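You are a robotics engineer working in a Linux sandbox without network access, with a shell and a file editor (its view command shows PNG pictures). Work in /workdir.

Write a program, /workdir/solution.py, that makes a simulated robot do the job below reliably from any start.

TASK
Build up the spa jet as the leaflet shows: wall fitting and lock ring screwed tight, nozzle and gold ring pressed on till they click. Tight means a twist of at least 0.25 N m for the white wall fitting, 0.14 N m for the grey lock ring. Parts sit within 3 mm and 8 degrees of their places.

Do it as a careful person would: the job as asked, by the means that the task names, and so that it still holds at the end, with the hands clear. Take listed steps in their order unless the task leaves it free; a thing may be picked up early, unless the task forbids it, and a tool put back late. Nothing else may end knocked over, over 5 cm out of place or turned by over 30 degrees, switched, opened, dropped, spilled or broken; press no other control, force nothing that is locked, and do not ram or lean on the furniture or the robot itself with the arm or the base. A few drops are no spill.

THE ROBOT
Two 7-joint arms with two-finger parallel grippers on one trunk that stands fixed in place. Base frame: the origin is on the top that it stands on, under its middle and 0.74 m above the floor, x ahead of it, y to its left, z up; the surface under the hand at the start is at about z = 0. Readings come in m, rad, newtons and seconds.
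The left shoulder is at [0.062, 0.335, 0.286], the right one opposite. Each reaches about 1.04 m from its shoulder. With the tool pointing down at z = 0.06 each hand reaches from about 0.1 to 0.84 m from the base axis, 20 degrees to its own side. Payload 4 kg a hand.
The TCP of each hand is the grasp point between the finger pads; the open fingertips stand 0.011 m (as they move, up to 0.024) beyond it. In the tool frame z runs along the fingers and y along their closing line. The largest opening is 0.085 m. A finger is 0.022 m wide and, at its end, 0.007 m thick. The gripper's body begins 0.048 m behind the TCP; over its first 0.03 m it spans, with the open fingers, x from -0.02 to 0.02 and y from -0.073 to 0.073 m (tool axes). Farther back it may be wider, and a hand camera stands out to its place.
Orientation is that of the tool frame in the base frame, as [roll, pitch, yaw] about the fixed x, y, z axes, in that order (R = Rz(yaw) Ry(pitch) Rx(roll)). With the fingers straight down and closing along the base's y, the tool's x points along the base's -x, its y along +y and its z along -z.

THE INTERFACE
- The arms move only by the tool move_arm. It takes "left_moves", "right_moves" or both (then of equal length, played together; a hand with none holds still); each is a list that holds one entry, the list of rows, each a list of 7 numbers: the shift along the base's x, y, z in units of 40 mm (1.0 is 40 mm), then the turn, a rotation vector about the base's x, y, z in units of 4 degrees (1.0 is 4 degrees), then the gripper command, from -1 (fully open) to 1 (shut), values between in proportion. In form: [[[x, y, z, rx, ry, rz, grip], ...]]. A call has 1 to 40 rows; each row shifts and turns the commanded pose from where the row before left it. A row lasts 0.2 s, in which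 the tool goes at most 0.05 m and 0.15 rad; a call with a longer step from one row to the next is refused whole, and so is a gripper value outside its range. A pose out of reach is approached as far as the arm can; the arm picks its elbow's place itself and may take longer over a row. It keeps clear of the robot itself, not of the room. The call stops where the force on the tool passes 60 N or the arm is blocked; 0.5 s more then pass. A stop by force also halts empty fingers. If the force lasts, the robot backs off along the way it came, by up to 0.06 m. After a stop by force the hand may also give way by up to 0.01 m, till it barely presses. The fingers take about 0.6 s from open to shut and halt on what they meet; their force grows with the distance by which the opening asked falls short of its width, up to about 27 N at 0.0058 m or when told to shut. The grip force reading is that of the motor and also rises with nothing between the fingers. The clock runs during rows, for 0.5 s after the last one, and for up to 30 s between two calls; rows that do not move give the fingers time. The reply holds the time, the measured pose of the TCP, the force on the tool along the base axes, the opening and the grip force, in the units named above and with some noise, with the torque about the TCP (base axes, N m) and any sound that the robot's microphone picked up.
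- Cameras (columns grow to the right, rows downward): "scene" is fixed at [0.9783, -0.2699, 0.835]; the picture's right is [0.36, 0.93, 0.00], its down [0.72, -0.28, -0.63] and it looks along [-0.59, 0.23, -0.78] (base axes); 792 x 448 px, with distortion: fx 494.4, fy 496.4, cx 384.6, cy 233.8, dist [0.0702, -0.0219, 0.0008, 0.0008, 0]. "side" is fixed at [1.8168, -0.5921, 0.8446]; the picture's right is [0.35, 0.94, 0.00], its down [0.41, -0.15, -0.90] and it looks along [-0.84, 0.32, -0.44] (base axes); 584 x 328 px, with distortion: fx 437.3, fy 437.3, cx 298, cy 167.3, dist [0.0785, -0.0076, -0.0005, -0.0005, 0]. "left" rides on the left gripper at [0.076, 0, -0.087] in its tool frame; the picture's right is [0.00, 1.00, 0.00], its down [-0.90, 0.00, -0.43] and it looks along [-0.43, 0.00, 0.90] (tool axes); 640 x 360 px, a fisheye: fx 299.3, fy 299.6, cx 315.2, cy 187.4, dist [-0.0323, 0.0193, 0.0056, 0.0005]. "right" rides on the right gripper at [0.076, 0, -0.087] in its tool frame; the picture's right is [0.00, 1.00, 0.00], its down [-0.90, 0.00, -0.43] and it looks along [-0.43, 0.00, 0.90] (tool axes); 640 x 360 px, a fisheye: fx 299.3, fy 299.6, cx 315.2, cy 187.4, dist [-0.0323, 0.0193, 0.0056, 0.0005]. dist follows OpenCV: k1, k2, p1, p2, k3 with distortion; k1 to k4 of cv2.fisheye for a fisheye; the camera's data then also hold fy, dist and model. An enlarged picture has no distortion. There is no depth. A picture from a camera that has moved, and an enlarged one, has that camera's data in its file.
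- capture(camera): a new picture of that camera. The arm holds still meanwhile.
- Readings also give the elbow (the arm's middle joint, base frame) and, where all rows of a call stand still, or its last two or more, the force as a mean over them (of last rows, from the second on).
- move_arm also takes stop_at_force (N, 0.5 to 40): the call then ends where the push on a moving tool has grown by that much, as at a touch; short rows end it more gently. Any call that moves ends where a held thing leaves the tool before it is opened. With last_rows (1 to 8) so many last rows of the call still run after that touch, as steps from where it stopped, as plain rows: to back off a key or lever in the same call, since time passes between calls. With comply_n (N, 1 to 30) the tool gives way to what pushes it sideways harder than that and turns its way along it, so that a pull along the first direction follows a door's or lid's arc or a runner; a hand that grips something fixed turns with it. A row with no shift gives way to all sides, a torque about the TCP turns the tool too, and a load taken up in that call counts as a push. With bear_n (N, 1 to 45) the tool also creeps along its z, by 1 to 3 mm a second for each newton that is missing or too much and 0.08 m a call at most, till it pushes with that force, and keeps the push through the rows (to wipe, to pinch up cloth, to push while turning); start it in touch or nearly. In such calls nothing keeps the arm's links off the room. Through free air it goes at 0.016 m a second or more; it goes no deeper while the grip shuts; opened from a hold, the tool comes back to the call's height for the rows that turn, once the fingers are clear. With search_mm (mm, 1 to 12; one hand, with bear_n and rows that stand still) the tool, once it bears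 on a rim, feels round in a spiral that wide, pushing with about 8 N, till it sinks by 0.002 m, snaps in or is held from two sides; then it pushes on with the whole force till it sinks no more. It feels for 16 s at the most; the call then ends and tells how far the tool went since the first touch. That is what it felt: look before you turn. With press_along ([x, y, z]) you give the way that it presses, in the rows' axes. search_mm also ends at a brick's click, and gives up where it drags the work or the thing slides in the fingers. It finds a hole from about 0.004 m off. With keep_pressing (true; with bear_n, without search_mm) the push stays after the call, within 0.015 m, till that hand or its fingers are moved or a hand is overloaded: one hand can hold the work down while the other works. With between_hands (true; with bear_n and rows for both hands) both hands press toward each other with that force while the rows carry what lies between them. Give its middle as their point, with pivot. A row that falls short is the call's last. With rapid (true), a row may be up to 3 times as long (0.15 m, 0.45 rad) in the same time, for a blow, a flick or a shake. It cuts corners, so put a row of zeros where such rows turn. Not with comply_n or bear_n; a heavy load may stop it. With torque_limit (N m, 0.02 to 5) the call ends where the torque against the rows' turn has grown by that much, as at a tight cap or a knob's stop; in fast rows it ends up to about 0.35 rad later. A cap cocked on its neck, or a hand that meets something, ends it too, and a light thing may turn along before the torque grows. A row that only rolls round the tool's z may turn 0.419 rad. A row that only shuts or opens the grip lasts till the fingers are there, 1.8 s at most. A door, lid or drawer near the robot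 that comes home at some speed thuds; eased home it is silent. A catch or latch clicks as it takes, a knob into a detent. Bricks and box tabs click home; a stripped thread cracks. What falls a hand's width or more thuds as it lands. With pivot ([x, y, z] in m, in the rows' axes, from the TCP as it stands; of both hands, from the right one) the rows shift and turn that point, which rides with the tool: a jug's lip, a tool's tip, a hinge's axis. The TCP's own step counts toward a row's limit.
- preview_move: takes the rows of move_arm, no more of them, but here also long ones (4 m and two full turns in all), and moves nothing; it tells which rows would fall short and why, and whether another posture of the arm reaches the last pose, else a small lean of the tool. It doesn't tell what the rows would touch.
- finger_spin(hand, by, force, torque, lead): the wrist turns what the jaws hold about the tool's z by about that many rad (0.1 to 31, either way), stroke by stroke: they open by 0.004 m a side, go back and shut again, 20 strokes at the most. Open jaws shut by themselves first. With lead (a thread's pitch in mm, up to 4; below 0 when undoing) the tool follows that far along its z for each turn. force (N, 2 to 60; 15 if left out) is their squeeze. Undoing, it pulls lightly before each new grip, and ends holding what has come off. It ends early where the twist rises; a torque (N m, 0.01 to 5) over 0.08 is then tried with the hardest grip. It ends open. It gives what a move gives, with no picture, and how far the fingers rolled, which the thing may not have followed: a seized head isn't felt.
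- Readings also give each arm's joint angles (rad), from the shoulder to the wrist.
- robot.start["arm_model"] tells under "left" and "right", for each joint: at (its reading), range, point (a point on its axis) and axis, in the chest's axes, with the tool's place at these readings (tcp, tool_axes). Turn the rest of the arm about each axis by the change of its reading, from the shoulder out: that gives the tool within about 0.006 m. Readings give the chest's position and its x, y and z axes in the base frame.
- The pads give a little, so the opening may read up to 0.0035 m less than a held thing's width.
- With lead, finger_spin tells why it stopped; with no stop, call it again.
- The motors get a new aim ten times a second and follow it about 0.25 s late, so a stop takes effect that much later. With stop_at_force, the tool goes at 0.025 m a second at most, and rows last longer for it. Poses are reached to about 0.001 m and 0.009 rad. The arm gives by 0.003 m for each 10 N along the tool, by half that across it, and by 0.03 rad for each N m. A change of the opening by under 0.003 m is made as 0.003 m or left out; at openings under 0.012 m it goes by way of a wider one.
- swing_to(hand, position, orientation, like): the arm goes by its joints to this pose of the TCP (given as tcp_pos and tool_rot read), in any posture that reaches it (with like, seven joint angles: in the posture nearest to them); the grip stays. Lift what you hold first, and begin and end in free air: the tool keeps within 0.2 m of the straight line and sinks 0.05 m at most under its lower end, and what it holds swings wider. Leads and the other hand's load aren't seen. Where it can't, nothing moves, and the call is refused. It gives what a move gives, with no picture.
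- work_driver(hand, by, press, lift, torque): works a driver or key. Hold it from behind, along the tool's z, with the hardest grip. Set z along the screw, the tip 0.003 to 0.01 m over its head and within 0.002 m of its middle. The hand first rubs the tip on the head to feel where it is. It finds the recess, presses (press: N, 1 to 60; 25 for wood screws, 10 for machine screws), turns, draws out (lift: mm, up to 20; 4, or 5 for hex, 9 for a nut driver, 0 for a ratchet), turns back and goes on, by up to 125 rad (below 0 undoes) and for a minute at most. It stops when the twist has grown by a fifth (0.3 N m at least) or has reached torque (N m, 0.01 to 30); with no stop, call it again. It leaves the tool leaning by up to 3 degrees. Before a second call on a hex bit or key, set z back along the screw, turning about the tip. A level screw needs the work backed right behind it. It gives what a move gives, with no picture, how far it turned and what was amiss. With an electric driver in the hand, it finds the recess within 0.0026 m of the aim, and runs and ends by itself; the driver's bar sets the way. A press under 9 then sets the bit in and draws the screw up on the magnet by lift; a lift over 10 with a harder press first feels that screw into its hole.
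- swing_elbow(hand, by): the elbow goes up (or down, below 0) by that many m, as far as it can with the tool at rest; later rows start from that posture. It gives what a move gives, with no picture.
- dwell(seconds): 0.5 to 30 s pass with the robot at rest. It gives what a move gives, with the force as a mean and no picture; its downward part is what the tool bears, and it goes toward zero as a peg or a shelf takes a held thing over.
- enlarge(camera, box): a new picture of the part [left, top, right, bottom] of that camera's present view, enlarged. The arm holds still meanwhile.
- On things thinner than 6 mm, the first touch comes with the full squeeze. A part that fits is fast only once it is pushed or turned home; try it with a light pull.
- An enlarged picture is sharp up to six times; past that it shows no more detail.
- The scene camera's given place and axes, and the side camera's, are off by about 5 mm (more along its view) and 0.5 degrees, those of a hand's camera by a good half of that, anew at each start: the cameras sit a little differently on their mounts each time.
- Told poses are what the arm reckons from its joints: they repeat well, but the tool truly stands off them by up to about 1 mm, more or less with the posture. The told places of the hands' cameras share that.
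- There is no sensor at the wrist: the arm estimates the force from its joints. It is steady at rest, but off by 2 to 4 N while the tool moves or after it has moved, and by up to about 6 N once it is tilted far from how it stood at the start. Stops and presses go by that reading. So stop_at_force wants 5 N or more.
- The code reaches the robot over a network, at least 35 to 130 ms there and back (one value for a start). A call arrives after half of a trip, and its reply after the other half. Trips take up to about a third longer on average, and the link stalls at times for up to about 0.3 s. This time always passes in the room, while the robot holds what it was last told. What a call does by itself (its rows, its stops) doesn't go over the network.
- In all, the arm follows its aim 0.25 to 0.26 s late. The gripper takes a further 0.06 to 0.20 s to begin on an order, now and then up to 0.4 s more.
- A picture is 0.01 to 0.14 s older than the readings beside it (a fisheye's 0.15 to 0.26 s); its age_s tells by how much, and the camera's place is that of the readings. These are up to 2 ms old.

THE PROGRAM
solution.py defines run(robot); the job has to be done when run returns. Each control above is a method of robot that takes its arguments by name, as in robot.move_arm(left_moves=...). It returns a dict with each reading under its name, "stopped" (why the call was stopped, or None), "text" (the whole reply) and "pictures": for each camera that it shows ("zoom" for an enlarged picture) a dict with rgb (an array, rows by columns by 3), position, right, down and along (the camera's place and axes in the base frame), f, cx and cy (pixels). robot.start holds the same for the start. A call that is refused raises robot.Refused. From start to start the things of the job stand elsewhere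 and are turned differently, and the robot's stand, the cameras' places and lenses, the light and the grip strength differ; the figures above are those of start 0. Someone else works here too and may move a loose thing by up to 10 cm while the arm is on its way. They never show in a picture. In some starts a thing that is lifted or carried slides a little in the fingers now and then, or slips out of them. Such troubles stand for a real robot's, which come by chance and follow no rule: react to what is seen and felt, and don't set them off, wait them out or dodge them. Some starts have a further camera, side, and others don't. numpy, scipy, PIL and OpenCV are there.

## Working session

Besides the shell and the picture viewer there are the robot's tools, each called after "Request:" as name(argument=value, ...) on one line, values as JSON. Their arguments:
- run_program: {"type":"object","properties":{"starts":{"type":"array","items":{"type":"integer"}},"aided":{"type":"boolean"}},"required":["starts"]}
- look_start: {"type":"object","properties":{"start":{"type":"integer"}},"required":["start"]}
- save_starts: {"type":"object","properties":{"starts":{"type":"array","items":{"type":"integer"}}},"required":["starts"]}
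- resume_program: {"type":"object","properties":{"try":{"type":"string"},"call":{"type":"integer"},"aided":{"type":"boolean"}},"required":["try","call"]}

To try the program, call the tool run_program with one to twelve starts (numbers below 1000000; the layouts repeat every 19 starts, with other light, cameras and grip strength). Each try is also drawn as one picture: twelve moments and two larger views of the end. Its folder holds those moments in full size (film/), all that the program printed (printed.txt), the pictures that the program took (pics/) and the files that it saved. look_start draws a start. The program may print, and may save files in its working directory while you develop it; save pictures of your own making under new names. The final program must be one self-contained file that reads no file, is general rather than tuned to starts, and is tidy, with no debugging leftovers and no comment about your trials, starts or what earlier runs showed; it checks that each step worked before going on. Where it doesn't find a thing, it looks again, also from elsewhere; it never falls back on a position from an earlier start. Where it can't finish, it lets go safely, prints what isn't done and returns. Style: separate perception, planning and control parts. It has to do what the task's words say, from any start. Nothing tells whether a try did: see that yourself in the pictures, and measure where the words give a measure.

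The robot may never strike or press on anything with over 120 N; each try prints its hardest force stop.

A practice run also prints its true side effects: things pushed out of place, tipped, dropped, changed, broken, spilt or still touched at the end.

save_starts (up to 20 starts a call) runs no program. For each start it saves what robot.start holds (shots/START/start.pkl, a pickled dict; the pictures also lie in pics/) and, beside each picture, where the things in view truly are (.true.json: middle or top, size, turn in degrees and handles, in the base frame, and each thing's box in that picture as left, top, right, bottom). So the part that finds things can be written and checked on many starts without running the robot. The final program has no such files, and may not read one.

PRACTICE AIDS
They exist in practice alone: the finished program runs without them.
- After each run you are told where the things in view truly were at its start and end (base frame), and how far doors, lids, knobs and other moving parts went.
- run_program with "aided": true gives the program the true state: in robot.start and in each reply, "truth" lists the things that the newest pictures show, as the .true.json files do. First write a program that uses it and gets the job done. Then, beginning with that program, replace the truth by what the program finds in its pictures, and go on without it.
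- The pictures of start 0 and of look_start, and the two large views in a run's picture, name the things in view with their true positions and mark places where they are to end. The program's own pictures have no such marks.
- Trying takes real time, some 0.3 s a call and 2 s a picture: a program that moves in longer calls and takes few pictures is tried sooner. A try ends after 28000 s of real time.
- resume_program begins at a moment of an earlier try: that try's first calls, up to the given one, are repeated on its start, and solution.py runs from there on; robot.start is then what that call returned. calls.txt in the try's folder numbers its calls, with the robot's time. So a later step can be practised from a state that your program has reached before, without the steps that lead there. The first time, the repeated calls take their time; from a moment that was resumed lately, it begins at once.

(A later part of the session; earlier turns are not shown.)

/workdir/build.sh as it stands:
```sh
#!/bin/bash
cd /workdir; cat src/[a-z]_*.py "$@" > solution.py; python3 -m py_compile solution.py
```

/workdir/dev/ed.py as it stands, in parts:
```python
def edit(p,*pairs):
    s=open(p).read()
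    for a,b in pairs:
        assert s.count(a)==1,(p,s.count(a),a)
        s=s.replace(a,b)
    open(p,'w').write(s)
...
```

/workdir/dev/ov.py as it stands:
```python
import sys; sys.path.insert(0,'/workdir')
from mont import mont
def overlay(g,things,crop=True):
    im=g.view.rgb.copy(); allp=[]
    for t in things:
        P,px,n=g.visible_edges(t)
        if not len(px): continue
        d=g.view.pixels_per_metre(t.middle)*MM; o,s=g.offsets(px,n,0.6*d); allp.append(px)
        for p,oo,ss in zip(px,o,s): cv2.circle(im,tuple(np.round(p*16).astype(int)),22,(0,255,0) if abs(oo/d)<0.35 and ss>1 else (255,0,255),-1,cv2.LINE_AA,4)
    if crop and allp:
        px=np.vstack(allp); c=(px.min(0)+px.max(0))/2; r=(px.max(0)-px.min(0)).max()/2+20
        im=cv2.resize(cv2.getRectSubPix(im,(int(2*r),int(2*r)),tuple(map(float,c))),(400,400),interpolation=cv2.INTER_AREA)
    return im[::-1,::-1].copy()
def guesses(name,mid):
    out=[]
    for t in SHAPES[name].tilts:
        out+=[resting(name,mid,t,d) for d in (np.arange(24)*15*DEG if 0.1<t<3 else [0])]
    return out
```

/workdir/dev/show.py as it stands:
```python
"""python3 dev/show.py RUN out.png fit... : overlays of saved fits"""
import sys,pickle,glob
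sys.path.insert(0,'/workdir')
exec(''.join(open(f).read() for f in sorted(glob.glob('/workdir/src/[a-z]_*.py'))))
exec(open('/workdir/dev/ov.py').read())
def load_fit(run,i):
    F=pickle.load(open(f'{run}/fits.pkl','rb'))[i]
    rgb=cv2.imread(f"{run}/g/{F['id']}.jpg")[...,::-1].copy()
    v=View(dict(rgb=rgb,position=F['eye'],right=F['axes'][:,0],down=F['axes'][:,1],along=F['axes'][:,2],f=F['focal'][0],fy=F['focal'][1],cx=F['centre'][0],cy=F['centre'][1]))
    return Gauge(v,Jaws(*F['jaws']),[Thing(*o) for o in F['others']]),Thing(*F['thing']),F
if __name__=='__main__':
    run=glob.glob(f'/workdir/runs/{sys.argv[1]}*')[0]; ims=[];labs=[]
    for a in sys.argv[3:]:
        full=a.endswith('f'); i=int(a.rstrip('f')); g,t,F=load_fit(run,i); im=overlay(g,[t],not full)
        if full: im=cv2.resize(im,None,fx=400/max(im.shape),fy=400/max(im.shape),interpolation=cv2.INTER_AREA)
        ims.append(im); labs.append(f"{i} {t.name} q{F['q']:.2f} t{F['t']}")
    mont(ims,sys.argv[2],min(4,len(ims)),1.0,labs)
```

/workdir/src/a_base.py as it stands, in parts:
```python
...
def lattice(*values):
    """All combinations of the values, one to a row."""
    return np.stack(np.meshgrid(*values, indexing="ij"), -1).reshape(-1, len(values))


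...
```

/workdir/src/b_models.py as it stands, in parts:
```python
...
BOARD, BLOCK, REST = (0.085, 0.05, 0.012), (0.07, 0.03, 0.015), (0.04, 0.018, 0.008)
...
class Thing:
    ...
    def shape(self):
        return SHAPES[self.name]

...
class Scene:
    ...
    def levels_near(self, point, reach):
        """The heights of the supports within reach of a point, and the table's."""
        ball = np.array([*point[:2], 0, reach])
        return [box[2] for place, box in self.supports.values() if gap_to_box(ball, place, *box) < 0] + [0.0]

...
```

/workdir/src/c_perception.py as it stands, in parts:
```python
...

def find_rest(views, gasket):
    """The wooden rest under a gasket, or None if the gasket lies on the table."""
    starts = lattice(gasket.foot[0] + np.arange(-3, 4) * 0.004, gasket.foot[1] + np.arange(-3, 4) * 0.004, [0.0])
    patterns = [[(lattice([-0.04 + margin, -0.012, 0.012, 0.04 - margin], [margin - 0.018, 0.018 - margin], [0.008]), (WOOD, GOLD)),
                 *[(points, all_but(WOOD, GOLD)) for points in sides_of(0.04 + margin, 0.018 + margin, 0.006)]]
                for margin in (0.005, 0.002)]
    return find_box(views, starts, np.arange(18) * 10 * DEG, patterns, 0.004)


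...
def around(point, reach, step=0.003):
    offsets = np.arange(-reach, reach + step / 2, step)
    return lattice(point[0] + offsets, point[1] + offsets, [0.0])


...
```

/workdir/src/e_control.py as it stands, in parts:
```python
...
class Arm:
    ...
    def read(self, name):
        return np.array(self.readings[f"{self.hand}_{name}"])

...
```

```bash
cd /workdir && cat src/c_perception.py | tail -n +301
```

```text
    if name in ("seat", "nozzle"):
        return find_part(views, name, starts)
    for place, box in scene.pipes:
        hide_box(views, place, box, 0.003)
    hide_cylinder(views, scene.body, 0.032, scene.stack_top)
    for thing in scene.things.values():
        if thing.name != name:
            hide_cylinder(views, thing.middle, thing.spread + 0.004, thing.top)
    anywhere = find_part(views, name, starts)
    for support in {"gasket": ("board", "block"), "fitting": ("board",), "lock": ("board",)}.get(name, scene.supports):
        if support in scene.supports:
            hide_box(views, *scene.supports[support], 0.006)
    found = find_part(views, name, starts)
    return found + [place for place in anywhere if all(np.linalg.norm(place - other) > 0.02 for other in found)]


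def changes(pairs, grid):
    """For each point of a grid, the share of the pairs of views in which something has come there."""
    changed, seen = 0.0, 0.0
    for before, now in pairs:
        kinds, difference = now.kind_at(grid), now.light_at(grid) - before.light_at(grid)
        without_shadows = np.abs(difference - cv2.GaussianBlur(difference, (0, 0), 9)).max(2)
        shown = (kinds != HIDDEN) & (before.kind_at(grid) != HIDDEN)
        changed, seen = changed + shown * (without_shadows > 0.15) * ~np.isin(kinds, (TABLE, WOOD)), seen + shown
    return changed / np.maximum(seen, 2)


def find_newcomers(pairs, scene, name, step=0.002):
    """The points round the body, best first, where something of a part's size has come.

    A pair is an earlier and a new view from one place.
    """
    hide_cylinder([now for _, now in pairs], scene.body, 0.029, scene.stack_top, FLANGE_HEIGHT)
    flat = around(scene.body, 0.2, step)
    flat = flat.reshape(math.isqrt(len(flat)), -1, 3)
    grids = np.array([flat + height * UP for height in (0.008, 0.02, 0.032, 0.044, 0.056, 0.068)])
    size = round(max(2 * SHAPES[name].radius, SHAPES[name].height) / step) | 1
    scores, found = np.array([cv2.blur(changes(pairs, grid) ** 2, (size, size)) for grid in grids]), []
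    while len(found) < 3 and scores.max() > 0.03:
        found.append(grids[np.unravel_index(scores.argmax(), scores.shape)])
        scores[:, np.linalg.norm(flat[..., :2] - found[-1][:2], axis=2) < 0.04] = 0
    return found


def has_its_colour(view, thing):
    inside = thing.foot + ring(*thing.shape.outline.mean(0), 16) @ thing.axes.T
    return share_showing([view], inside, thing.shape.colours) > 0.3


def around(point, reach, step=0.003):
    offsets = np.arange(-reach, reach + step / 2, step)
    return lattice(point[0] + offsets, point[1] + offsets, [0.0])


def note_sighting(views, scene, name, place):
    scene.things[name] = resting(name, place)
    scene.things[name].doubt = 0.016 if name == "nozzle" else 0.008
    if name == "gasket":
        scene.rest = find_rest(views, scene.things[name])
        scene.things[name].foot[2] = 0.0 if scene.rest is None else REST[2]


def follow_moved_parts(view, scene, leave_out):
    """Notes anew the parts whose places the view shows as bare table."""
    for name, thing in list(scene.things.items()):
        if name != leave_out and share_showing([view], thing.middle + ring(0.6 * thing.shape.radius, 0, 12), [TABLE]) > 0.85:
            for place in sight([view], scene, name, around(thing.middle, 0.12, 0.004))[:1]:
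                note_sighting([view], scene, name, place)


# ---- Measuring things by their edges -------------------------------------------------

@dataclass
class Jaws:
    """The gripper as it stood for a picture."""
    tcp: np.ndarray
    axes: np.ndarray
    opening: float

    def fingers(self):
        """Points around each finger."""
        points = lattice([-0.015, 0, 0.015], self.opening / 2 + np.array([-0.004, 0.017]),
                         fingertip_reach(self.opening) + np.array([0.004, -0.02, -0.045]))
        return [self.tcp + (points * [1, side, 1]) @ self.axes.T for side in (-1, 1)]

    def contains(self, points):
        x, y, z = np.moveaxis(np.abs((points - self.tcp) @ self.axes + [0, 0, 1]) - [0, self.opening / 2, 1], -1, 0)
        back, splay = fingertip_reach(self.opening) - z, (self.opening / 2 - 0.0052) / 0.045
        finger = (x < 0.012) & (y > -0.0005) & (y < np.where(back < 0.005, 0.008, 0.016)) & (back > -0.001)
        return finger | ((x < 0.021) & (y < 0.04) & (back > 0.034) & (y > (0.034 - back) * splay))


class Gauge:
    """Measures turned parts in an enlarged picture by laying their edges on the picture's."""

    def __init__(self, view, jaws=None, others=()):
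        self.view, self.jaws, self.others = view, jaws, list(others)
        self.image = cv2.GaussianBlur(np.sqrt(view.rgb.astype(np.float32)) * 22, (0, 0), 1.3)
        self.maps = None

    def visible_edges(self, thing):
        """Points of a thing's edges that the picture shows, their pixels, and the edges' normals in the picture."""
        axes, eye = thing.axes, self.view.eye
        points, directions = thing.shape.edges((eye - thing.foot) @ axes)
        if thing.name == "eyeball" and thing.bottom < 0.005:
            mirrored = thing.shape.mirror_edges((eye - thing.foot) @ axes, UP @ axes)
            points, directions = map(np.vstack, zip((points, directions), mirrored))
        points, directions = thing.foot + points @ axes.T, directions @ axes.T / np.linalg.norm(directions, axis=1)[:, None]
        rays = (eye - points) / np.linalg.norm(eye - points, axis=1)[:, None]
        pixels = self.view.project(points)
        seen = self.view.shows(pixels, border=6)
        near, far = np.arange(0.6, 60, 0.7) * MM, np.arange(1, 100, 1.6) * MM
        for solid, steps in [(thing, near)] + [(other, far) for other in self.others]:
            probes = ((points[seen] - solid.foot) @ solid.axes)[:, None] + steps[:, None] * (rays[seen] @ solid.axes)[:, None]
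            seen[seen] = ~solid.shape.contains(probes).any(1)
        if self.jaws is not None:
            seen[seen] = ~self.jaws.contains(points[seen, None] + (1.4 * far[:, None] - far[0]) * rays[seen, None]).any(1)
        along = self.view.project(points[seen] + 1e-5 * directions[seen]) - pixels[seen]
        return points[seen], pixels[seen], along[:, ::-1] * [1, -1] / np.maximum(np.linalg.norm(along, axis=1), 1e-9)[:, None]

    def edge_maps(self, scale):
        """For eight directions, how clearly an edge runs that way at each pixel of a smaller copy."""
        small = cv2.GaussianBlur(cv2.resize(self.image, None, fx=scale, fy=scale, interpolation=cv2.INTER_AREA), (0, 0), 0.6)
        across, down = cv2.Sobel(small, -1, 1, 0) / 8, cv2.Sobel(small, -1, 0, 1) / 8
        slopes = np.array([np.linalg.norm(math.cos(angle) * across + math.sin(angle) * down, axis=2)
                           for angle in np.arange(8) * math.pi / 8])
        clear = np.maximum(slopes - 1.5 * np.roll(slopes, 4, 0), 0)
        return [cv2.GaussianBlur(cv2.dilate(layer / (layer + 3), np.ones((2, 2))), (0, 0), 0.8) for layer in clear]

    def slide(self, thing, reach):
        """Shifts a thing in the level plane, by up to about the reach, to where its edges show best."""
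        density = self.view.pixels_per_metre(thing.middle)
        if self.maps is None:
            scale = min(1.0, 1 / (0.5 * MM * density))
            self.maps = scale, [np.pad(layer, 100) for layer in self.edge_maps(scale)]
        scale, maps = self.maps
        _, pixels, normals = self.visible_edges(thing)
        if len(pixels) < 20:
            return thing, 0.0
        span = min(100, math.ceil(reach * density * scale))
        bins = np.round(np.arctan2(normals[:, 1], normals[:, 0]) * 8 / math.pi).astype(int) % 8
        corners = np.round((pixels + 0.5) * scale).astype(int) + 100 - span
        total = sum(maps[index][row:row + 2 * span + 1, column:column + 2 * span + 1]
                    for index, (column, row) in zip(bins, corners)) / len(bins)
        shift = (np.array(np.unravel_index(total.argmax(), total.shape))[::-1] - span) / scale
        moves = self.view.project(thing.middle + MM * np.eye(3)[:2]) - self.view.project(thing.middle)
        shift = MM * np.linalg.solve(moves.T, shift)
        return thing.shifted(np.append(shift, 0) / max(1, np.linalg.norm(shift) / (2 * reach))), total.max()

    def offsets(self, pixels, normals, reach):
        """How far along each normal the picture's nearest clear edge lies, and how strong it is."""
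        steps = np.arange(-math.ceil(reach) - 2, math.ceil(reach) + 3)
        probes = np.float32(pixels[:, None] + steps[:, None] * normals[:, None])
        values = cv2.remap(self.image, probes[..., 0], probes[..., 1], cv2.INTER_LINEAR, borderMode=cv2.BORDER_REPLICATE)
        slopes = np.linalg.norm(values[:, 2:] - values[:, :-2], axis=2) / 2
        before, here, after = slopes[:, :-2], slopes[:, 1:-1], slopes[:, 2:]
        peaks = np.where((here >= before) & (here > after), here, 0)
        best = np.arange(len(pixels)), (peaks / (peaks + 2) * np.exp(-0.5 * (steps[2:-2] / reach) ** 2)).argmax(1)
        between = (after - before)[best] / 2 / np.maximum((2 * here - before - after)[best], 1e-6)
        return steps[2:-2][best[1]] + np.clip(between, -0.5, 0.5), peaks[best]

    def settle(self, guess, freedoms, reaches=(1.6, 1.0, 0.6, 0.4, 0.4)):
        """Fits a thing's edges to the picture's. Gives the thing and the share of its edges that are found.

        Each freedom is a shift and a turn about the thing's middle, as large as the guess may be off.
        """
        thing, amounts, freedoms = guess, np.zeros(len(freedoms)), np.array(freedoms, float)
        density = self.view.pixels_per_metre(guess.middle) * MM
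        for reach in reaches:
            points, pixels, normals = self.visible_edges(thing)
            if len(points) < 20:
                return guess, 0.0
            offsets, strengths = self.offsets(pixels, normals, reach * density)
            offsets, trust = offsets / density, strengths ** 2 / (strengths ** 2 + 1)
            moves = freedoms[:, None, :3] + np.cross(freedoms[:, None, 3:], points - thing.middle)
            slopes = (((self.view.project(points + 0.01 * moves) - pixels) * normals).sum(2) / (0.01 * density)).T
            step = np.zeros(len(freedoms))
            for _ in range(4):
                weights = trust / (1 + ((offsets - slopes @ step) / (0.4 * reach)) ** 2) * 4000 / len(points)
                step = np.linalg.solve((slopes.T * weights) @ slopes + np.eye(len(step)), (slopes.T * weights) @ offsets - amounts)
            amounts += step
            shift, rotation = np.split(amounts @ freedoms, 2)
            thing = guess.turned(rotation, guess.middle).shifted(shift)
        return thing, float(np.mean(trust * (np.abs(offsets - slopes @ step) < 0.35)))

    def choose(self, guesses, freedoms, handicaps=0.0):
        """The best fit that any of the guesses leads to without sliding, and the share of its edges that are found."""
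        fits = [self.settle(guess, freedoms, (1.0, 0.6, 0.4, 0.4)) for guess in guesses]
        return fits[np.argmax(np.array([quality for _, quality in fits]) - handicaps)]

    def search(self, guesses, reach, finalists=3):
        """The guesses whose edges show best once they are slid by up to about the reach."""
        slid = sorted((self.slide(guess, reach) for guess in guesses), key=lambda entry: -entry[1])
        return [self.slide(thing, 3 * MM)[0] for thing, _ in slid[:finalists]]

    def measure(self, guesses, freedoms_of):
        """The best fit that any of some rough guesses leads to, and the share of its edges that are found."""
        return max((self.settle(guess, freedoms_of(guess)) for guess in guesses), key=lambda fit: fit[1])


def freedoms(axes=np.eye(3), shifts=(0, 0, 0), turns=(0, 0, 0)):
    """Shifts (mm) along the columns of the axes and turns (degrees) about them."""
    rows = [[*(size * MM * axis), 0, 0, 0] for size, axis in zip(shifts, axes.T) if size]
    return rows + [[0, 0, 0, *(size * DEG * axis)] for size, axis in zip(turns, axes.T) if size]


def resting_freedoms(thing):
    if abs(thing.tilt - thing.resting_tilt) > 12 * DEG:
        return askew_freedoms(thing)
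    if abs(thing.axis[2]) > 0.999:
        return freedoms(shifts=(5, 5, 0.3))
    level = heading(thing.direction)
    return freedoms(np.column_stack([level, np.cross(UP, level), UP]), (5, 5, 0.3), (0, 2, 10))


def askew_freedoms(thing):
    return freedoms(shifts=(5, 5, 3)) + freedoms(thing.axes, turns=(8, 8, 0))


def held_freedoms(name, tool, across, along, tip):
    """How a part may move in the jaws: in the plane of the pads, and the gasket, held by its wall, also out of it."""
    by_wall = name == "gasket"
    return freedoms(tool, (across, across if by_wall else 0.2, along), (tip if by_wall else 0.5, tip, 0))


def resting_guesses(name, place, level):
    """A part at a place in each of the ways that it can rest."""
    return [resting(name, place, tilt, direction, level) for tilt in SHAPES[name].tilts
            for direction in (np.arange(60) * 6 * DEG if math.sin(tilt) > 0.1 else [0.0])]


def askew_guesses(name, point, eye):
    """A part with any tilt, at several heights along the line from a point to the eye."""
    guesses = []
    for tilt in np.arange(10, 90 if name == "gasket" else 180, 16) * DEG:
        for direction in np.linspace(0, 2 * math.pi, math.ceil(22 * math.sin(tilt)) + 2, endpoint=False):
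            for level in (0.0, 0.012, 0.026, 0.042):
                thing = resting(name, point, tilt, direction, level)
                guesses.append(thing.shifted((eye - point) * [1, 1, 0] * (thing.middle[2] - point[2]) / (eye[2] - point[2])))
    return guesses


def fit_mount(sightings):
    """A hand camera's mount error and the body's place, from (picture, where the flange seems to be) pairs."""
    def errors(values):
        mount, flange = values[:6], np.array([*values[6:], FLANGE_HEIGHT])
        rows = [mount[:3] / 0.004, mount[3:] / (0.4 * DEG)]
        for picture, seeming in sightings:
            told, corrected = View(picture), View(picture, mount)
            miss = (seeming - told.eye) @ told.axes - (flange - corrected.eye) @ corrected.axes
            rows.append(miss / [0.0002, 0.0002, 0.0005])
        return np.concatenate(rows)
    fit = least_squares(errors, [*np.zeros(6), *np.mean([seeming[:2] for _, seeming in sightings], axis=0)], x_scale=MM)
    return fit.x[:6], fit.x[6:]
```

```bash
cd /workdir && python3 dev/show.py 041_start106 v/a.png 17 18 2>&1 | tail -3; python3 dev/show.py 041_start105 v/b.png 32 2>&1 | tail -3; python3 - <<'E'
import cv2,glob,numpy as np
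fs=['v/a.png','v/b.png']
ims=[cv2.imread(f) for f in fs]
print([i.shape for i in ims])
p=sorted(glob.glob('runs/041_start105/pics/1[4-5]*_right.png')); print(p)
im=cv2.imread(p[1]); 
h=max(i.shape[0] for i in ims+[im])
out=np.hstack([np.pad(i,((0,h-i.shape[0]),(0,0),(0,0))) for i in ims+[im]]); cv2.imwrite('v/c.png',out); print(out.shape)
E
```

```text
[(400, 800, 3), (400, 400, 3)]
['runs/041_start105/pics/152_right.png']Traceback (most recent call last):
  File "<stdin>", line 6, in <module>
IndexError: list index out of range
```

View /workdir/v/c.png

```text
The path /workdir/v/c.png does not exist. Please provide a valid path.
```

```bash
cd /workdir && python3 - <<'E'
import cv2,glob,numpy as np
fs=['v/a.png','v/b.png']
ims=[cv2.imread(f) for f in fs]
im=cv2.imread('runs/041_start105/pics/152_right.png')[:, 100:540]; 
h=max(i.shape[0] for i in ims+[im])
out=np.hstack([np.pad(i,((0,h-i.shape[0]),(0,0),(0,0))) for i in ims+[im]]); cv2.imwrite('v/c.png',out); print(out.shape)
E
```

```text
(400, 1640, 3)
```

View /workdir/v/c.png

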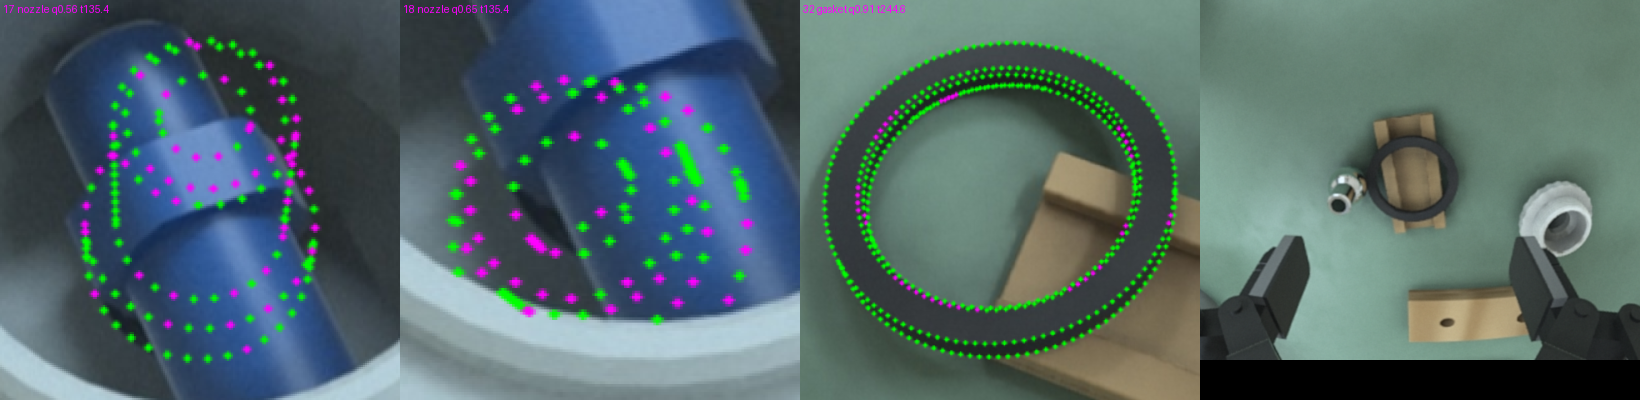

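```bash
cd /workdir && grep -n -B3 "get at\|no safe" runs/041_start103/log.txt | cut -c1-170 | head -24; python3 - <<'E'
import cv2,glob,numpy as np
fs=sorted(glob.glob('runs/041_start103/film/*')); print(fs[-3:])
E
```

```text
134- 465.6 #256    measure g49/80 gasket foot[292.7 -32.0 12.1] tilt0.0 err[9.7 5.0 -18.4] ttilt40 q0.44
135- 465.6 #256    measure g49/81 gasket foot[293.8 -26.3 -0.1] tilt0.0 err[10.8 10.7 -30.6] ttilt40 q0.42
136- 465.6 #256    measure g49/82 gasket foot[284.8 -37.9 30.6] tilt40.1 err[1.5 0.7 -0.5] ttilt40 q0.78
137: 465.6 #256   !! pick OutOfReach the fingers can't get at the gasket
--
208- 706.7 #353    measure g64/124 gasket foot[280.7 -50.2 11.8] tilt0.0 err[-2.3 -13.2 -18.7] ttilt40 q0.50
209- 706.7 #353    measure g64/125 gasket foot[283.2 -54.8 -0.4] tilt0.0 err[0.2 -17.8 -30.9] ttilt40 q0.46
210- 706.7 #353    measure g64/126 gasket foot[284.0 -38.2 30.5] tilt40.0 err[0.7 0.3 -0.6] ttilt40 q0.94
211: 706.7 #353   !! pick OutOfReach the fingers can't get at the gasket
--
282- 952.9 #456    measure g79/164 gasket foot[281.1 -50.1 11.7] tilt0.0 err[-1.9 -13.1 -18.8] ttilt40 q0.52
283- 952.9 #456    measure g79/165 gasket foot[283.6 -54.8 -0.2] tilt0.0 err[0.6 -17.8 -30.7] ttilt40 q0.48
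284- 952.9 #456    measure g79/166 gasket foot[284.5 -38.2 30.5] tilt39.9 err[1.2 0.3 -0.6] ttilt40 q0.95
285: 952.9 #456   !! add OutOfReach there is no safe route
--
334-1149.3 #535    measure g91/195 gasket foot[281.1 -51.2 12.0] tilt0.0 err[-1.9 -14.2 -18.5] ttilt40 q0.49
335-1149.3 #535    measure g91/196 gasket foot[285.0 -55.4 0.0] tilt0.0 err[2.0 -18.4 -30.5] ttilt40 q0.48
336-1149.3 #535    measure g91/197 gasket foot[284.2 -38.5 30.5] tilt40.1 err[0.9 0.1 -0.5] ttilt40 q0.96
337:1149.3 #535   !! pick OutOfReach the fingers can't get at the gasket
['runs/041_start103/film/09_1284s.png', 'runs/041_start103/film/10_1590s.png', 'runs/041_start103/film/11_1807s.png']
```

```bash
cd /workdir && python3 dev/show.py 041_start103 v/a.png 82f 126f 166f 197f; cat dev/t_shove.py; cat dev/ed.py
```

```text
exec(open('/workdir/dev/sim.py').read().split("if __na"+"me__")[0])
def pipe_gap(S,pts):
    loc=(pts-[*S.body[:2],0])@turn(S.body[2]*UP)
    w=np.maximum(np.hypot(loc[:,1],loc[:,2]-0.032)-0.018,np.abs(loc[:,0])-0.071); a=np.maximum(np.hypot(loc[:,1]-0.027,loc[:,2]-0.049)-0.011,np.abs(loc[:,0])-0.051)
    return np.minimum.reduce([w,a,np.hypot(loc[:,0],loc[:,1])-0.022])
def adjacent(B,name,rng,kind):
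    S=B.scene; S.things.pop(name,None)
    for _ in range(20000):
        tilt=rng.choice(SHAPES[name].tilts) if rng.random()<0.3 else {'nozzle':98*DEG,'eyeball':103*DEG}.get(name,0)
        c={'block':S.block,'board':S.body,'on':S.body,'leaflet':S.leaflet-0.1*heading(S.leaflet[2])}[kind]
        n=resting(name,np.array([*c[:2],0])+rng.uniform(-0.13,0.13,3),tilt,rng.uniform(0,7),0.012 if kind=='on' else 0); b=n.balls
        if kind=='on':
            if gap_to_box(np.array([*n.middle[:2],0,0]),S.body,*BOARD)<-0.004 and pipe_gap(S,b[:,:3]).min()>0 and pipe_gap(S,n.middle[None])[0]>0: return n
            continue
        g={'block':gap_to_box(b,S.block,*BLOCK).min(),'board':gap_to_box(b,S.body,*BOARD).min(),'leaflet':S.room_to_walls(b).min()+0.007}[kind]
        if 0<g<0.005 and S.room(b).min()>-0.0071 and S.room(np.array([*n.middle[:2],0.,0]))>-0.006 and all(gap_to_box(b,p,*x).min()>0 for p,x in S.supports.values()): return n
res={}
for n in range(int(sys.argv[1]),int(sys.argv[2])):
    B=setup(n); rng=np.random.default_rng(n)
    for i,name in enumerate(PARTS):
        for kind in ('on','leaflet'):
            t=adjacent(B,name,rng,kind)
            if t is None: continue
            B.scene.things[name]=t; t0=time.time()
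            try: B.handler.reach_for(t); r='g'
            except Trouble:
                try: B.handler.shove(t); r='s'
                except Trouble as e: r='X'; print(n,name,kind,np.round((t.middle-[*B.scene.body[:2],0])@turn(B.scene.body[2]*UP),3),round(t.tilt/DEG),len(shoves(B.scene,t)[0]),e)
            res[kind,name]=res.get((kind,name),'')+r
            for a in B.bench.arms:
                try: B.bench.park(a)
                except Trouble as e: print('park',e); B=setup(n)
        B.scene.things.pop(name,None); B.scene.stack.append(Thing(name,SEATS[name][0]*UP))
for kind in ('block','board','on','leaflet'): print(kind,{n:res.get((kind,n)) for n in PARTS})
def edit(p,*pairs):
    s=open(p).read()
    for a,b in pairs:
        assert s.count(a)==1,(p,s.count(a),a)
        s=s.replace(a,b)
    open(p,'w').write(s)
def between(p,a,b,new):
    s=open(p).read(); i=s.index(a); j=s.index(b,i) if b else len(s); open(p,'w').write(s[:i]+new+s[j:])
A,B,C,D,E,F=['/workdir/src/'+n for n in ('a_base.py','b_models.py','c_perception.py','d_planning.py','e_control.py','f_job.py')]
```

View /workdir/v/a.png

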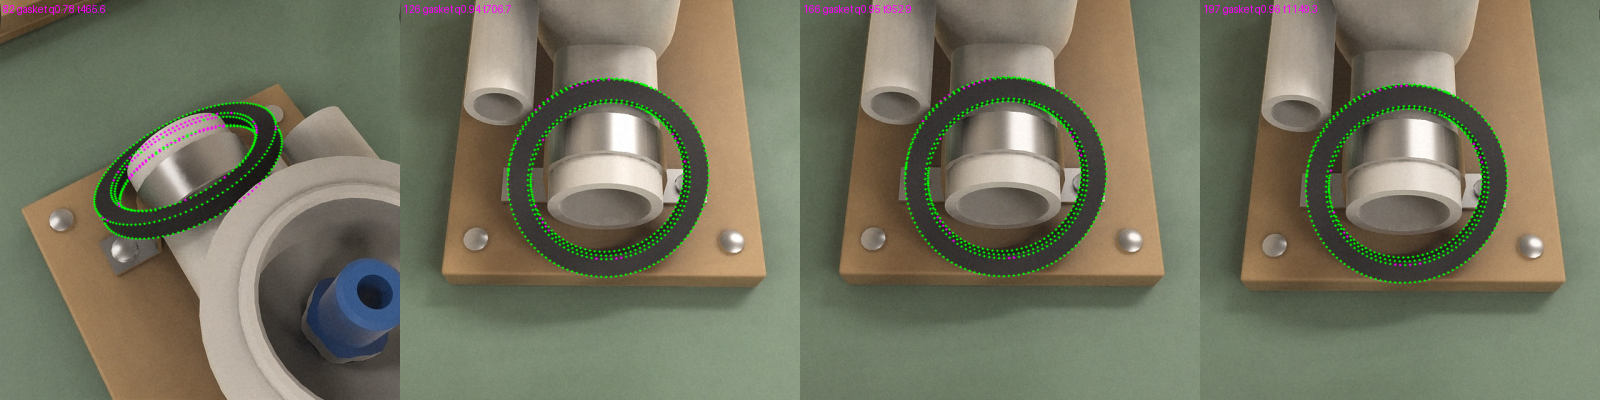

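```bash
cd /workdir && python3 - <<'E'
exec(open('dev/ed.py').read())
edit(C,('''def find_rest(views, gasket):
    """The wooden rest under a gasket, or None if the gasket lies on the table."""
    starts = lattice(gasket.foot[0] + np.arange(-3, 4) * 0.004, gasket.foot[1] + np.arange(-3, 4) * 0.004, [0.0])
''','''def find_rest(views, starts):
'''),
('''        scene.rest = find_rest(views, scene.things[name])
        scene.things[name].foot[2] = 0.0 if scene.rest is None else REST[2]
''','''        rest = find_rest(views, np.vstack([around(spot, 0.012, 0.004) for spot in (place, scene.rest) if spot is not None]))
        scene.rest = scene.rest if rest is None else rest
        scene.things[name].foot[2] = max(scene.levels_near(place, 0.005))
'''))
E
./build.sh dev/hook.py
```

```text
(no output)
```

Request:
run_program(starts=[201,202,203,204,205,206,207,208,209,210,211,212], aided=true)

```text
start 201: the program ran to its end; ended at 585 s after 291 calls; force stops 0; side effects: none; picture: runs/042_start201/film.png
truly, at the start (base frame, m): black gasket middle [0.263, -0.063, 0.011], turned -3.0 degrees; red ball seat middle [0.519, 0.076, 0.009], turned 106.0 degrees; silver eyeball middle [0.395, -0.125, 0.021], turned 38.0 degrees; blue nozzle middle [0.672, -0.113, 0.009], turned -66.0 degrees; white wall fitting middle [0.48, -0.176, 0.018], turned -89.0 degrees; grey lock ring middle [0.621, -0.195, 0.015], turned 8.0 degrees; gold face ring middle [0.662, 0.074, 0.009], turned 60.0 degrees; spa jet leaflet middle [0.5, 0.251, 0.133], turned 6.0 degrees; jet parts block middle [0.41, -0.016, 0.008], turned 0.0 degrees; gasket rest middle [0.263, -0.063, 0.004], turned -3.0 degrees
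truly, at the end (base frame, m): black gasket middle [0.601, -0.016, 0.087], turned -4.0 degrees; red ball seat middle [0.6, -0.016, 0.104], turned 105.0 degrees; silver eyeball middle [0.6, -0.016, 0.122], turned 39.0 degrees; blue nozzle middle [0.6, -0.016, 0.072], turned -48.0 degrees; white wall fitting middle [0.6, -0.016, 0.091], turned -92.0 degrees; grey lock ring middle [0.6, -0.016, 0.112], turned 15.0 degrees; gold face ring middle [0.6, -0.016, 0.124], turned 60.0 degrees
The spa jet is built up.

start 202: the program ran to its end; ended at 319 s after 170 calls; force stops 0; side effects: none; picture: runs/042_start202/film.png
truly, at the start (base frame, m): black gasket middle [0.167, -0.046, 0.011], turned -28.0 degrees; red ball seat middle [0.798, -0.011, 0.009], turned -94.0 degrees; silver eyeball middle [0.362, -0.124, 0.021], turned -141.0 degrees; blue nozzle middle [0.198, -0.23, 0.009], turned -58.0 degrees; white wall fitting middle [0.217, 0.095, 0.018], turned -106.0 degrees; grey lock ring middle [0.72, -0.084, 0.015], turned -158.0 degrees; gold face ring middle [0.618, 0.075, 0.009], turned -73.0 degrees; spa jet leaflet middle [0.532, 0.286, 0.133], turned 12.0 degrees; jet parts block middle [0.31, -0.016, 0.008], turned 0.0 degrees; gasket rest middle [0.167, -0.046, 0.004], turned -28.0 degrees
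truly, at the end (base frame, m): black gasket middle [0.327, -0.071, 0.016], turned -136.0 degrees; red ball seat middle [0.798, -0.011, 0.009], turned -94.0 degrees; silver eyeball middle [0.362, -0.124, 0.021], turned -141.0 degrees; blue nozzle middle [0.5, -0.016, 0.072], turned 119.0 degrees; white wall fitting middle [0.217, 0.095, 0.018], turned -106.0 degrees; grey lock ring middle [0.72, -0.084, 0.015], turned -158.0 degrees; gold face ring middle [0.618, 0.075, 0.009], turned -73.0 degrees
Setback: the gasket slipped out of the fingers
Setback: the gasket slipped out of the fingers
Setback: the fingers can't get at the gasket
Setback: the fingers can't get at the gasket
Setback: there is no safe route
Setback: the fingers can't get at the gasket
Setback: the fingers can't get at the gasket
Setback: there is no safe route
Setback: the fingers can't get at the gasket
Setback: the fingers can't get at the gasket
Setback: there is no safe route
Setback: the fingers can't get at the gasket
Giving up: the fingers can't get at the gasket
Not done: gasket, fitting, seat, eyeball, lock, gold

start 203: the program ran to its end; ended at 800 s after 442 calls; force stops 0; side effects: none; picture: runs/042_start203/film.png
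truly, at the start (base frame, m): black gasket middle [0.248, 0.278, 0.011], turned -91.0 degrees; red ball seat middle [0.375, -0.39, 0.009], turned -44.0 degrees; silver eyeball middle [0.214, 0.08, 0.021], turned 15.0 degrees; blue nozzle middle [0.441, -0.09, 0.009], turned 139.0 degrees; white wall fitting middle [0.465, 0.229, 0.018], turned -148.0 degrees; grey lock ring middle [0.363, -0.264, 0.015], turned -6.0 degrees; gold face ring middle [0.253, -0.214, 0.009], turned -117.0 degrees; spa jet leaflet middle [0.619, -0.053, 0.133], turned -91.0 degrees; gasket rest middle [0.248, 0.278, 0.004], turned -91.0 degrees; jet parts block middle [0.334, 0.14, 0.008], turned -90.0 degrees
truly, at the end (base frame, m): black gasket middle [0.333, -0.051, 0.086], turned -89.0 degrees; red ball seat middle [0.334, -0.05, 0.104], turned -45.0 degrees; silver eyeball middle [0.334, -0.05, 0.122], turned 16.0 degrees; blue nozzle middle [0.334, -0.05, 0.072], turned -50.0 degrees; white wall fitting middle [0.334, -0.05, 0.091], turned 84.0 degrees; grey lock ring middle [0.334, -0.05, 0.112], turned -4.0 degrees; gold face ring middle [0.334, -0.05, 0.124], turned -118.0 degrees
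Setback: the gasket won't go in
Setback: the fitting slipped out of the fingers
Setback: the fitting slipped out of the fingers
Setback: the eyeball stood askew
The spa jet is built up.

start 204: the program ran to its end; ended at 676 s after 346 calls; force stops 0; side effects: none; picture: runs/042_start204/film.png
truly, at the start (base frame, m): black gasket middle [0.296, -0.171, 0.011], turned -26.0 degrees; red ball seat middle [0.752, 0.113, 0.009], turned 98.0 degrees; silver eyeball middle [0.577, 0.107, 0.021], turned 133.0 degrees; blue nozzle middle [0.308, -0.009, 0.009], turned 1.0 degrees; white wall fitting middle [0.549, -0.128, 0.018], turned 119.0 degrees; grey lock ring middle [0.868, -0.123, 0.015], turned -153.0 degrees; gold face ring middle [0.691, -0.165, 0.009], turned 30.0 degrees; spa jet leaflet middle [0.586, 0.261, 0.133], turned -4.0 degrees; jet parts block middle [0.41, -0.016, 0.008], turned 0.0 degrees; gasket rest middle [0.296, -0.171, 0.004], turned -26.0 degrees
truly, at the end (base frame, m): black gasket middle [0.6, -0.016, 0.087], turned -29.0 degrees; red ball seat middle [0.6, -0.015, 0.104], turned 82.0 degrees; silver eyeball middle [0.6, -0.015, 0.122], turned 134.0 degrees; blue nozzle middle [0.6, -0.016, 0.072], turned -151.0 degrees; white wall fitting middle [0.6, -0.016, 0.091], turned 110.0 degrees; grey lock ring middle [0.6, -0.016, 0.112], turned -117.0 degrees; gold face ring middle [0.6, -0.016, 0.124], turned 30.0 degrees
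The spa jet is built up.

start 205: the program ran to its end; ended at 619 s after 292 calls; force stops 0; side effects: none; picture: runs/042_start205/film.png
truly, at the start (base frame, m): black gasket middle [0.304, 0.251, 0.011], turned -84.0 degrees; red ball seat middle [0.378, -0.437, 0.009], turned 32.0 degrees; silver eyeball middle [0.229, 0.25, 0.021], turned -113.0 degrees; blue nozzle middle [0.433, -0.071, 0.009], turned 63.0 degrees; white wall fitting middle [0.185, 0.182, 0.018], turned 171.0 degrees; grey lock ring middle [0.22, -0.214, 0.015], turned 159.0 degrees; gold face ring middle [0.419, -0.28, 0.009], turned 53.0 degrees; gasket rest middle [0.304, 0.251, 0.004], turned -84.0 degrees; jet parts block middle [0.334, 0.14, 0.008], turned -90.0 degrees; spa jet leaflet middle [0.622, 0.015, 0.133], turned -74.0 degrees
truly, at the end (base frame, m): black gasket middle [0.334, -0.05, 0.087], turned -86.0 degrees; red ball seat middle [0.334, -0.05, 0.104], turned 31.0 degrees; silver eyeball middle [0.334, -0.05, 0.122], turned -113.0 degrees; blue nozzle middle [0.334, -0.05, 0.072], turned -107.0 degrees; white wall fitting middle [0.334, -0.05, 0.091], turned 146.0 degrees; grey lock ring middle [0.334, -0.05, 0.112], turned 163.0 degrees; gold face ring middle [0.334, -0.05, 0.124], turned 53.0 degrees
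The spa jet is built up.

start 206: the program ran to its end; ended at 733 s after 374 calls; force stops 0; side effects: none; picture: runs/042_start206/film.png
truly, at the start (base frame, m): black gasket middle [0.28, -0.003, 0.011], turned -5.0 degrees; red ball seat middle [0.978, 0.06, 0.009], turned 103.0 degrees; silver eyeball middle [0.299, -0.178, 0.021], turned 68.0 degrees; blue nozzle middle [0.623, 0.071, 0.009], turned -107.0 degrees; white wall fitting middle [0.568, -0.192, 0.018], turned 1.0 degrees; grey lock ring middle [0.51, 0.077, 0.015], turned 45.0 degrees; gold face ring middle [0.906, 0.044, 0.009], turned 164.0 degrees; spa jet leaflet middle [0.611, 0.239, 0.133], turned 2.0 degrees; jet parts block middle [0.41, -0.016, 0.008], turned 0.0 degrees; gasket rest middle [0.28, -0.003, 0.004], turned -5.0 degrees
truly, at the end (base frame, m): black gasket middle [0.6, -0.016, 0.087], turned -9.0 degrees; red ball seat middle [0.6, -0.017, 0.104], turned 149.0 degrees; silver eyeball middle [0.6, -0.017, 0.122], turned 68.0 degrees; blue nozzle middle [0.599, -0.016, 0.072], turned 37.0 degrees; white wall fitting middle [0.6, -0.016, 0.091], turned -4.0 degrees; grey lock ring middle [0.6, -0.016, 0.112], turned 50.0 degrees; gold face ring middle [0.6, -0.016, 0.124], turned -77.0 degrees
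Setback: the nozzle has been moved
The spa jet is built up.

start 207: the program ran to its end; ended at 680 s after 323 calls; force stops 0; side effects: none; picture: runs/042_start207/film.png
truly, at the start (base frame, m): black gasket middle [0.121, -0.051, 0.011], turned -10.0 degrees; red ball seat middle [0.704, 0.08, 0.009], turned 99.0 degrees; silver eyeball middle [0.46, 0.108, 0.021], turned -116.0 degrees; blue nozzle middle [0.127, 0.045, 0.009], turned -11.0 degrees; white wall fitting middle [0.41, -0.142, 0.018], turned -82.0 degrees; grey lock ring middle [0.761, -0.141, 0.015], turned -68.0 degrees; gold face ring middle [0.528, -0.221, 0.009], turned -155.0 degrees; spa jet leaflet middle [0.541, 0.265, 0.133], turned 1.0 degrees; jet parts block middle [0.26, -0.016, 0.008], turned 0.0 degrees
truly, at the end (base frame, m): black gasket middle [0.45, -0.017, 0.087], turned -22.0 degrees; red ball seat middle [0.45, -0.016, 0.104], turned 102.0 degrees; silver eyeball middle [0.449, -0.016, 0.122], turned -115.0 degrees; blue nozzle middle [0.45, -0.016, 0.072], turned -33.0 degrees; white wall fitting middle [0.45, -0.016, 0.091], turned -91.0 degrees; grey lock ring middle [0.45, -0.016, 0.112], turned -140.0 degrees; gold face ring middle [0.45, -0.016, 0.124], turned -164.0 degrees
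The spa jet is built up.

start 208: the program ran to its end; ended at 738 s after 361 calls; force stops 0; side effects: none; picture: runs/042_start208/film.png
truly, at the start (base frame, m): black gasket middle [0.204, 0.366, 0.011], turned -108.0 degrees; red ball seat middle [0.042, -0.148, 0.009], turned -141.0 degrees; silver eyeball middle [0.316, 0.318, 0.021], turned 78.0 degrees; blue nozzle middle [0.314, -0.051, 0.009], turned -31.0 degrees; white wall fitting middle [0.059, 0.121, 0.018], turned 58.0 degrees; grey lock ring middle [0.287, -0.118, 0.015], turned 102.0 degrees; gold face ring middle [0.204, -0.363, 0.009], turned 169.0 degrees; spa jet leaflet middle [0.514, -0.044, 0.133], turned -100.0 degrees; gasket rest middle [0.204, 0.366, 0.004], turned -108.0 degrees
truly, at the end (base frame, m): black gasket middle [0.234, 0.05, 0.087], turned -110.0 degrees; red ball seat middle [0.233, 0.05, 0.104], turned -143.0 degrees; silver eyeball middle [0.233, 0.05, 0.122], turned 78.0 degrees; blue nozzle middle [0.234, 0.05, 0.072], turned 170.0 degrees; white wall fitting middle [0.234, 0.05, 0.091], turned 49.0 degrees; grey lock ring middle [0.234, 0.05, 0.112], turned 106.0 degrees; gold face ring middle [0.234, 0.05, 0.124], turned -162.0 degrees
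Setback: the fitting has been moved
The spa jet is built up.

start 209: the program ran to its end; ended at 638 s after 311 calls; force stops 0; side effects: none; picture: runs/042_start209/film.png
truly, at the start (base frame, m): black gasket middle [0.157, -0.121, 0.011], turned 10.0 degrees; red ball seat middle [0.501, -0.16, 0.009], turned -139.0 degrees; silver eyeball middle [0.382, -0.119, 0.021], turned 43.0 degrees; blue nozzle middle [0.396, 0.126, 0.009], turned -115.0 degrees; white wall fitting middle [0.156, 0.074, 0.018], turned -98.0 degrees; grey lock ring middle [0.631, 0.025, 0.015], turned 102.0 degrees; gold face ring middle [0.726, -0.006, 0.009], turned 83.0 degrees; spa jet leaflet middle [0.498, 0.284, 0.133], turned 6.0 degrees; jet parts block middle [0.26, -0.016, 0.008], turned 0.0 degrees
truly, at the end (base frame, m): black gasket middle [0.45, -0.015, 0.086], turned 10.0 degrees; red ball seat middle [0.45, -0.016, 0.104], turned -136.0 degrees; silver eyeball middle [0.45, -0.016, 0.122], turned 44.0 degrees; blue nozzle middle [0.45, -0.016, 0.072], turned 120.0 degrees; white wall fitting middle [0.45, -0.016, 0.091], turned -108.0 degrees; grey lock ring middle [0.45, -0.016, 0.112], turned 107.0 degrees; gold face ring middle [0.45, -0.016, 0.124], turned 84.0 degrees
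Setback: the gold has been moved
The spa jet is built up.

start 210: the program ran to its end; ended at 823 s after 435 calls; force stops 0; side effects: none; picture: runs/042_start210/film.png
truly, at the start (base frame, m): black gasket middle [0.144, 0.258, 0.011], turned -96.0 degrees; red ball seat middle [0.396, 0.117, 0.009], turned 67.0 degrees; silver eyeball middle [0.241, -0.136, 0.021], turned -42.0 degrees; blue nozzle middle [0.462, 0.299, 0.009], turned -80.0 degrees; white wall fitting middle [0.339, 0.299, 0.018], turned 74.0 degrees; grey lock ring middle [0.311, -0.198, 0.015], turned 19.0 degrees; gold face ring middle [0.061, -0.217, 0.009], turned 84.0 degrees; spa jet leaflet middle [0.577, 0.01, 0.133], turned -103.0 degrees; jet parts block middle [0.284, 0.19, 0.008], turned -90.0 degrees
truly, at the end (base frame, m): black gasket middle [0.284, 0.0, 0.087], turned -134.0 degrees; red ball seat middle [0.284, 0.0, 0.104], turned 42.0 degrees; silver eyeball middle [0.284, 0.001, 0.122], turned -70.0 degrees; white wall fitting middle [0.284, 0.0, 0.091], turned 71.0 degrees; grey lock ring middle [0.284, 0.0, 0.112], turned -7.0 degrees; gold face ring middle [0.284, 0.0, 0.124], turned 39.0 degrees
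Setback: the eyeball stood askew
Setback: the eyeball stood askew
The spa jet is built up.

start 211: the program ran to its end; ended at 636 s after 316 calls; force stops 0; side effects: none; picture: runs/042_start211/film.png
truly, at the start (base frame, m): black gasket middle [0.174, 0.272, 0.011], turned -71.0 degrees; red ball seat middle [0.155, -0.025, 0.009], turned -178.0 degrees; silver eyeball middle [0.417, -0.054, 0.021], turned -28.0 degrees; blue nozzle middle [0.457, 0.334, 0.009], turned -151.0 degrees; white wall fitting middle [0.422, 0.098, 0.018], turned 12.0 degrees; grey lock ring middle [0.209, 0.038, 0.015], turned 86.0 degrees; gold face ring middle [0.362, -0.357, 0.009], turned 27.0 degrees; spa jet leaflet middle [0.607, 0.121, 0.133], turned -88.0 degrees; jet parts block middle [0.334, 0.24, 0.008], turned -90.0 degrees; gasket rest middle [0.174, 0.272, 0.004], turned -71.0 degrees
truly, at the end (base frame, m): black gasket middle [0.334, 0.05, 0.087], turned -73.0 degrees; red ball seat middle [0.334, 0.05, 0.104], turned -164.0 degrees; silver eyeball middle [0.334, 0.05, 0.122], turned -28.0 degrees; blue nozzle middle [0.334, 0.05, 0.073], turned -139.0 degrees; white wall fitting middle [0.334, 0.05, 0.091], turned 3.0 degrees; grey lock ring middle [0.334, 0.05, 0.112], turned 92.0 degrees; gold face ring middle [0.334, 0.05, 0.124], turned 19.0 degrees
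Setback: the nozzle has been moved
Setback: the nozzle slipped out of the fingers
The spa jet is built up.

start 212: the program ran to its end; ended at 639 s after 307 calls; force stops 0; side effects: none; picture: runs/042_start212/film.png
truly, at the start (base frame, m): black gasket middle [0.203, 0.225, 0.011], turned -100.0 degrees; red ball seat middle [0.211, -0.15, 0.009], turned -6.0 degrees; silver eyeball middle [0.387, -0.195, 0.021], turned 89.0 degrees; blue nozzle middle [0.228, -0.072, 0.009], turned -9.0 degrees; white wall fitting middle [0.391, 0.291, 0.018], turned -56.0 degrees; grey lock ring middle [0.422, -0.018, 0.015], turned -49.0 degrees; gold face ring middle [0.328, -0.278, 0.009], turned 98.0 degrees; spa jet leaflet middle [0.627, -0.095, 0.133], turned -107.0 degrees; jet parts block middle [0.334, 0.14, 0.008], turned -90.0 degrees; gasket rest middle [0.203, 0.225, 0.004], turned -100.0 degrees
truly, at the end (base frame, m): black gasket middle [0.334, -0.05, 0.087], turned -93.0 degrees; red ball seat middle [0.334, -0.051, 0.104], turned -7.0 degrees; silver eyeball middle [0.334, -0.051, 0.122], turned 89.0 degrees; blue nozzle middle [0.335, -0.051, 0.072], turned -99.0 degrees; white wall fitting middle [0.334, -0.05, 0.091], turned -62.0 degrees; grey lock ring middle [0.334, -0.05, 0.112], turned -41.0 degrees; gold face ring middle [0.334, -0.05, 0.124], turned 98.0 degrees
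The spa jet is built up.
```

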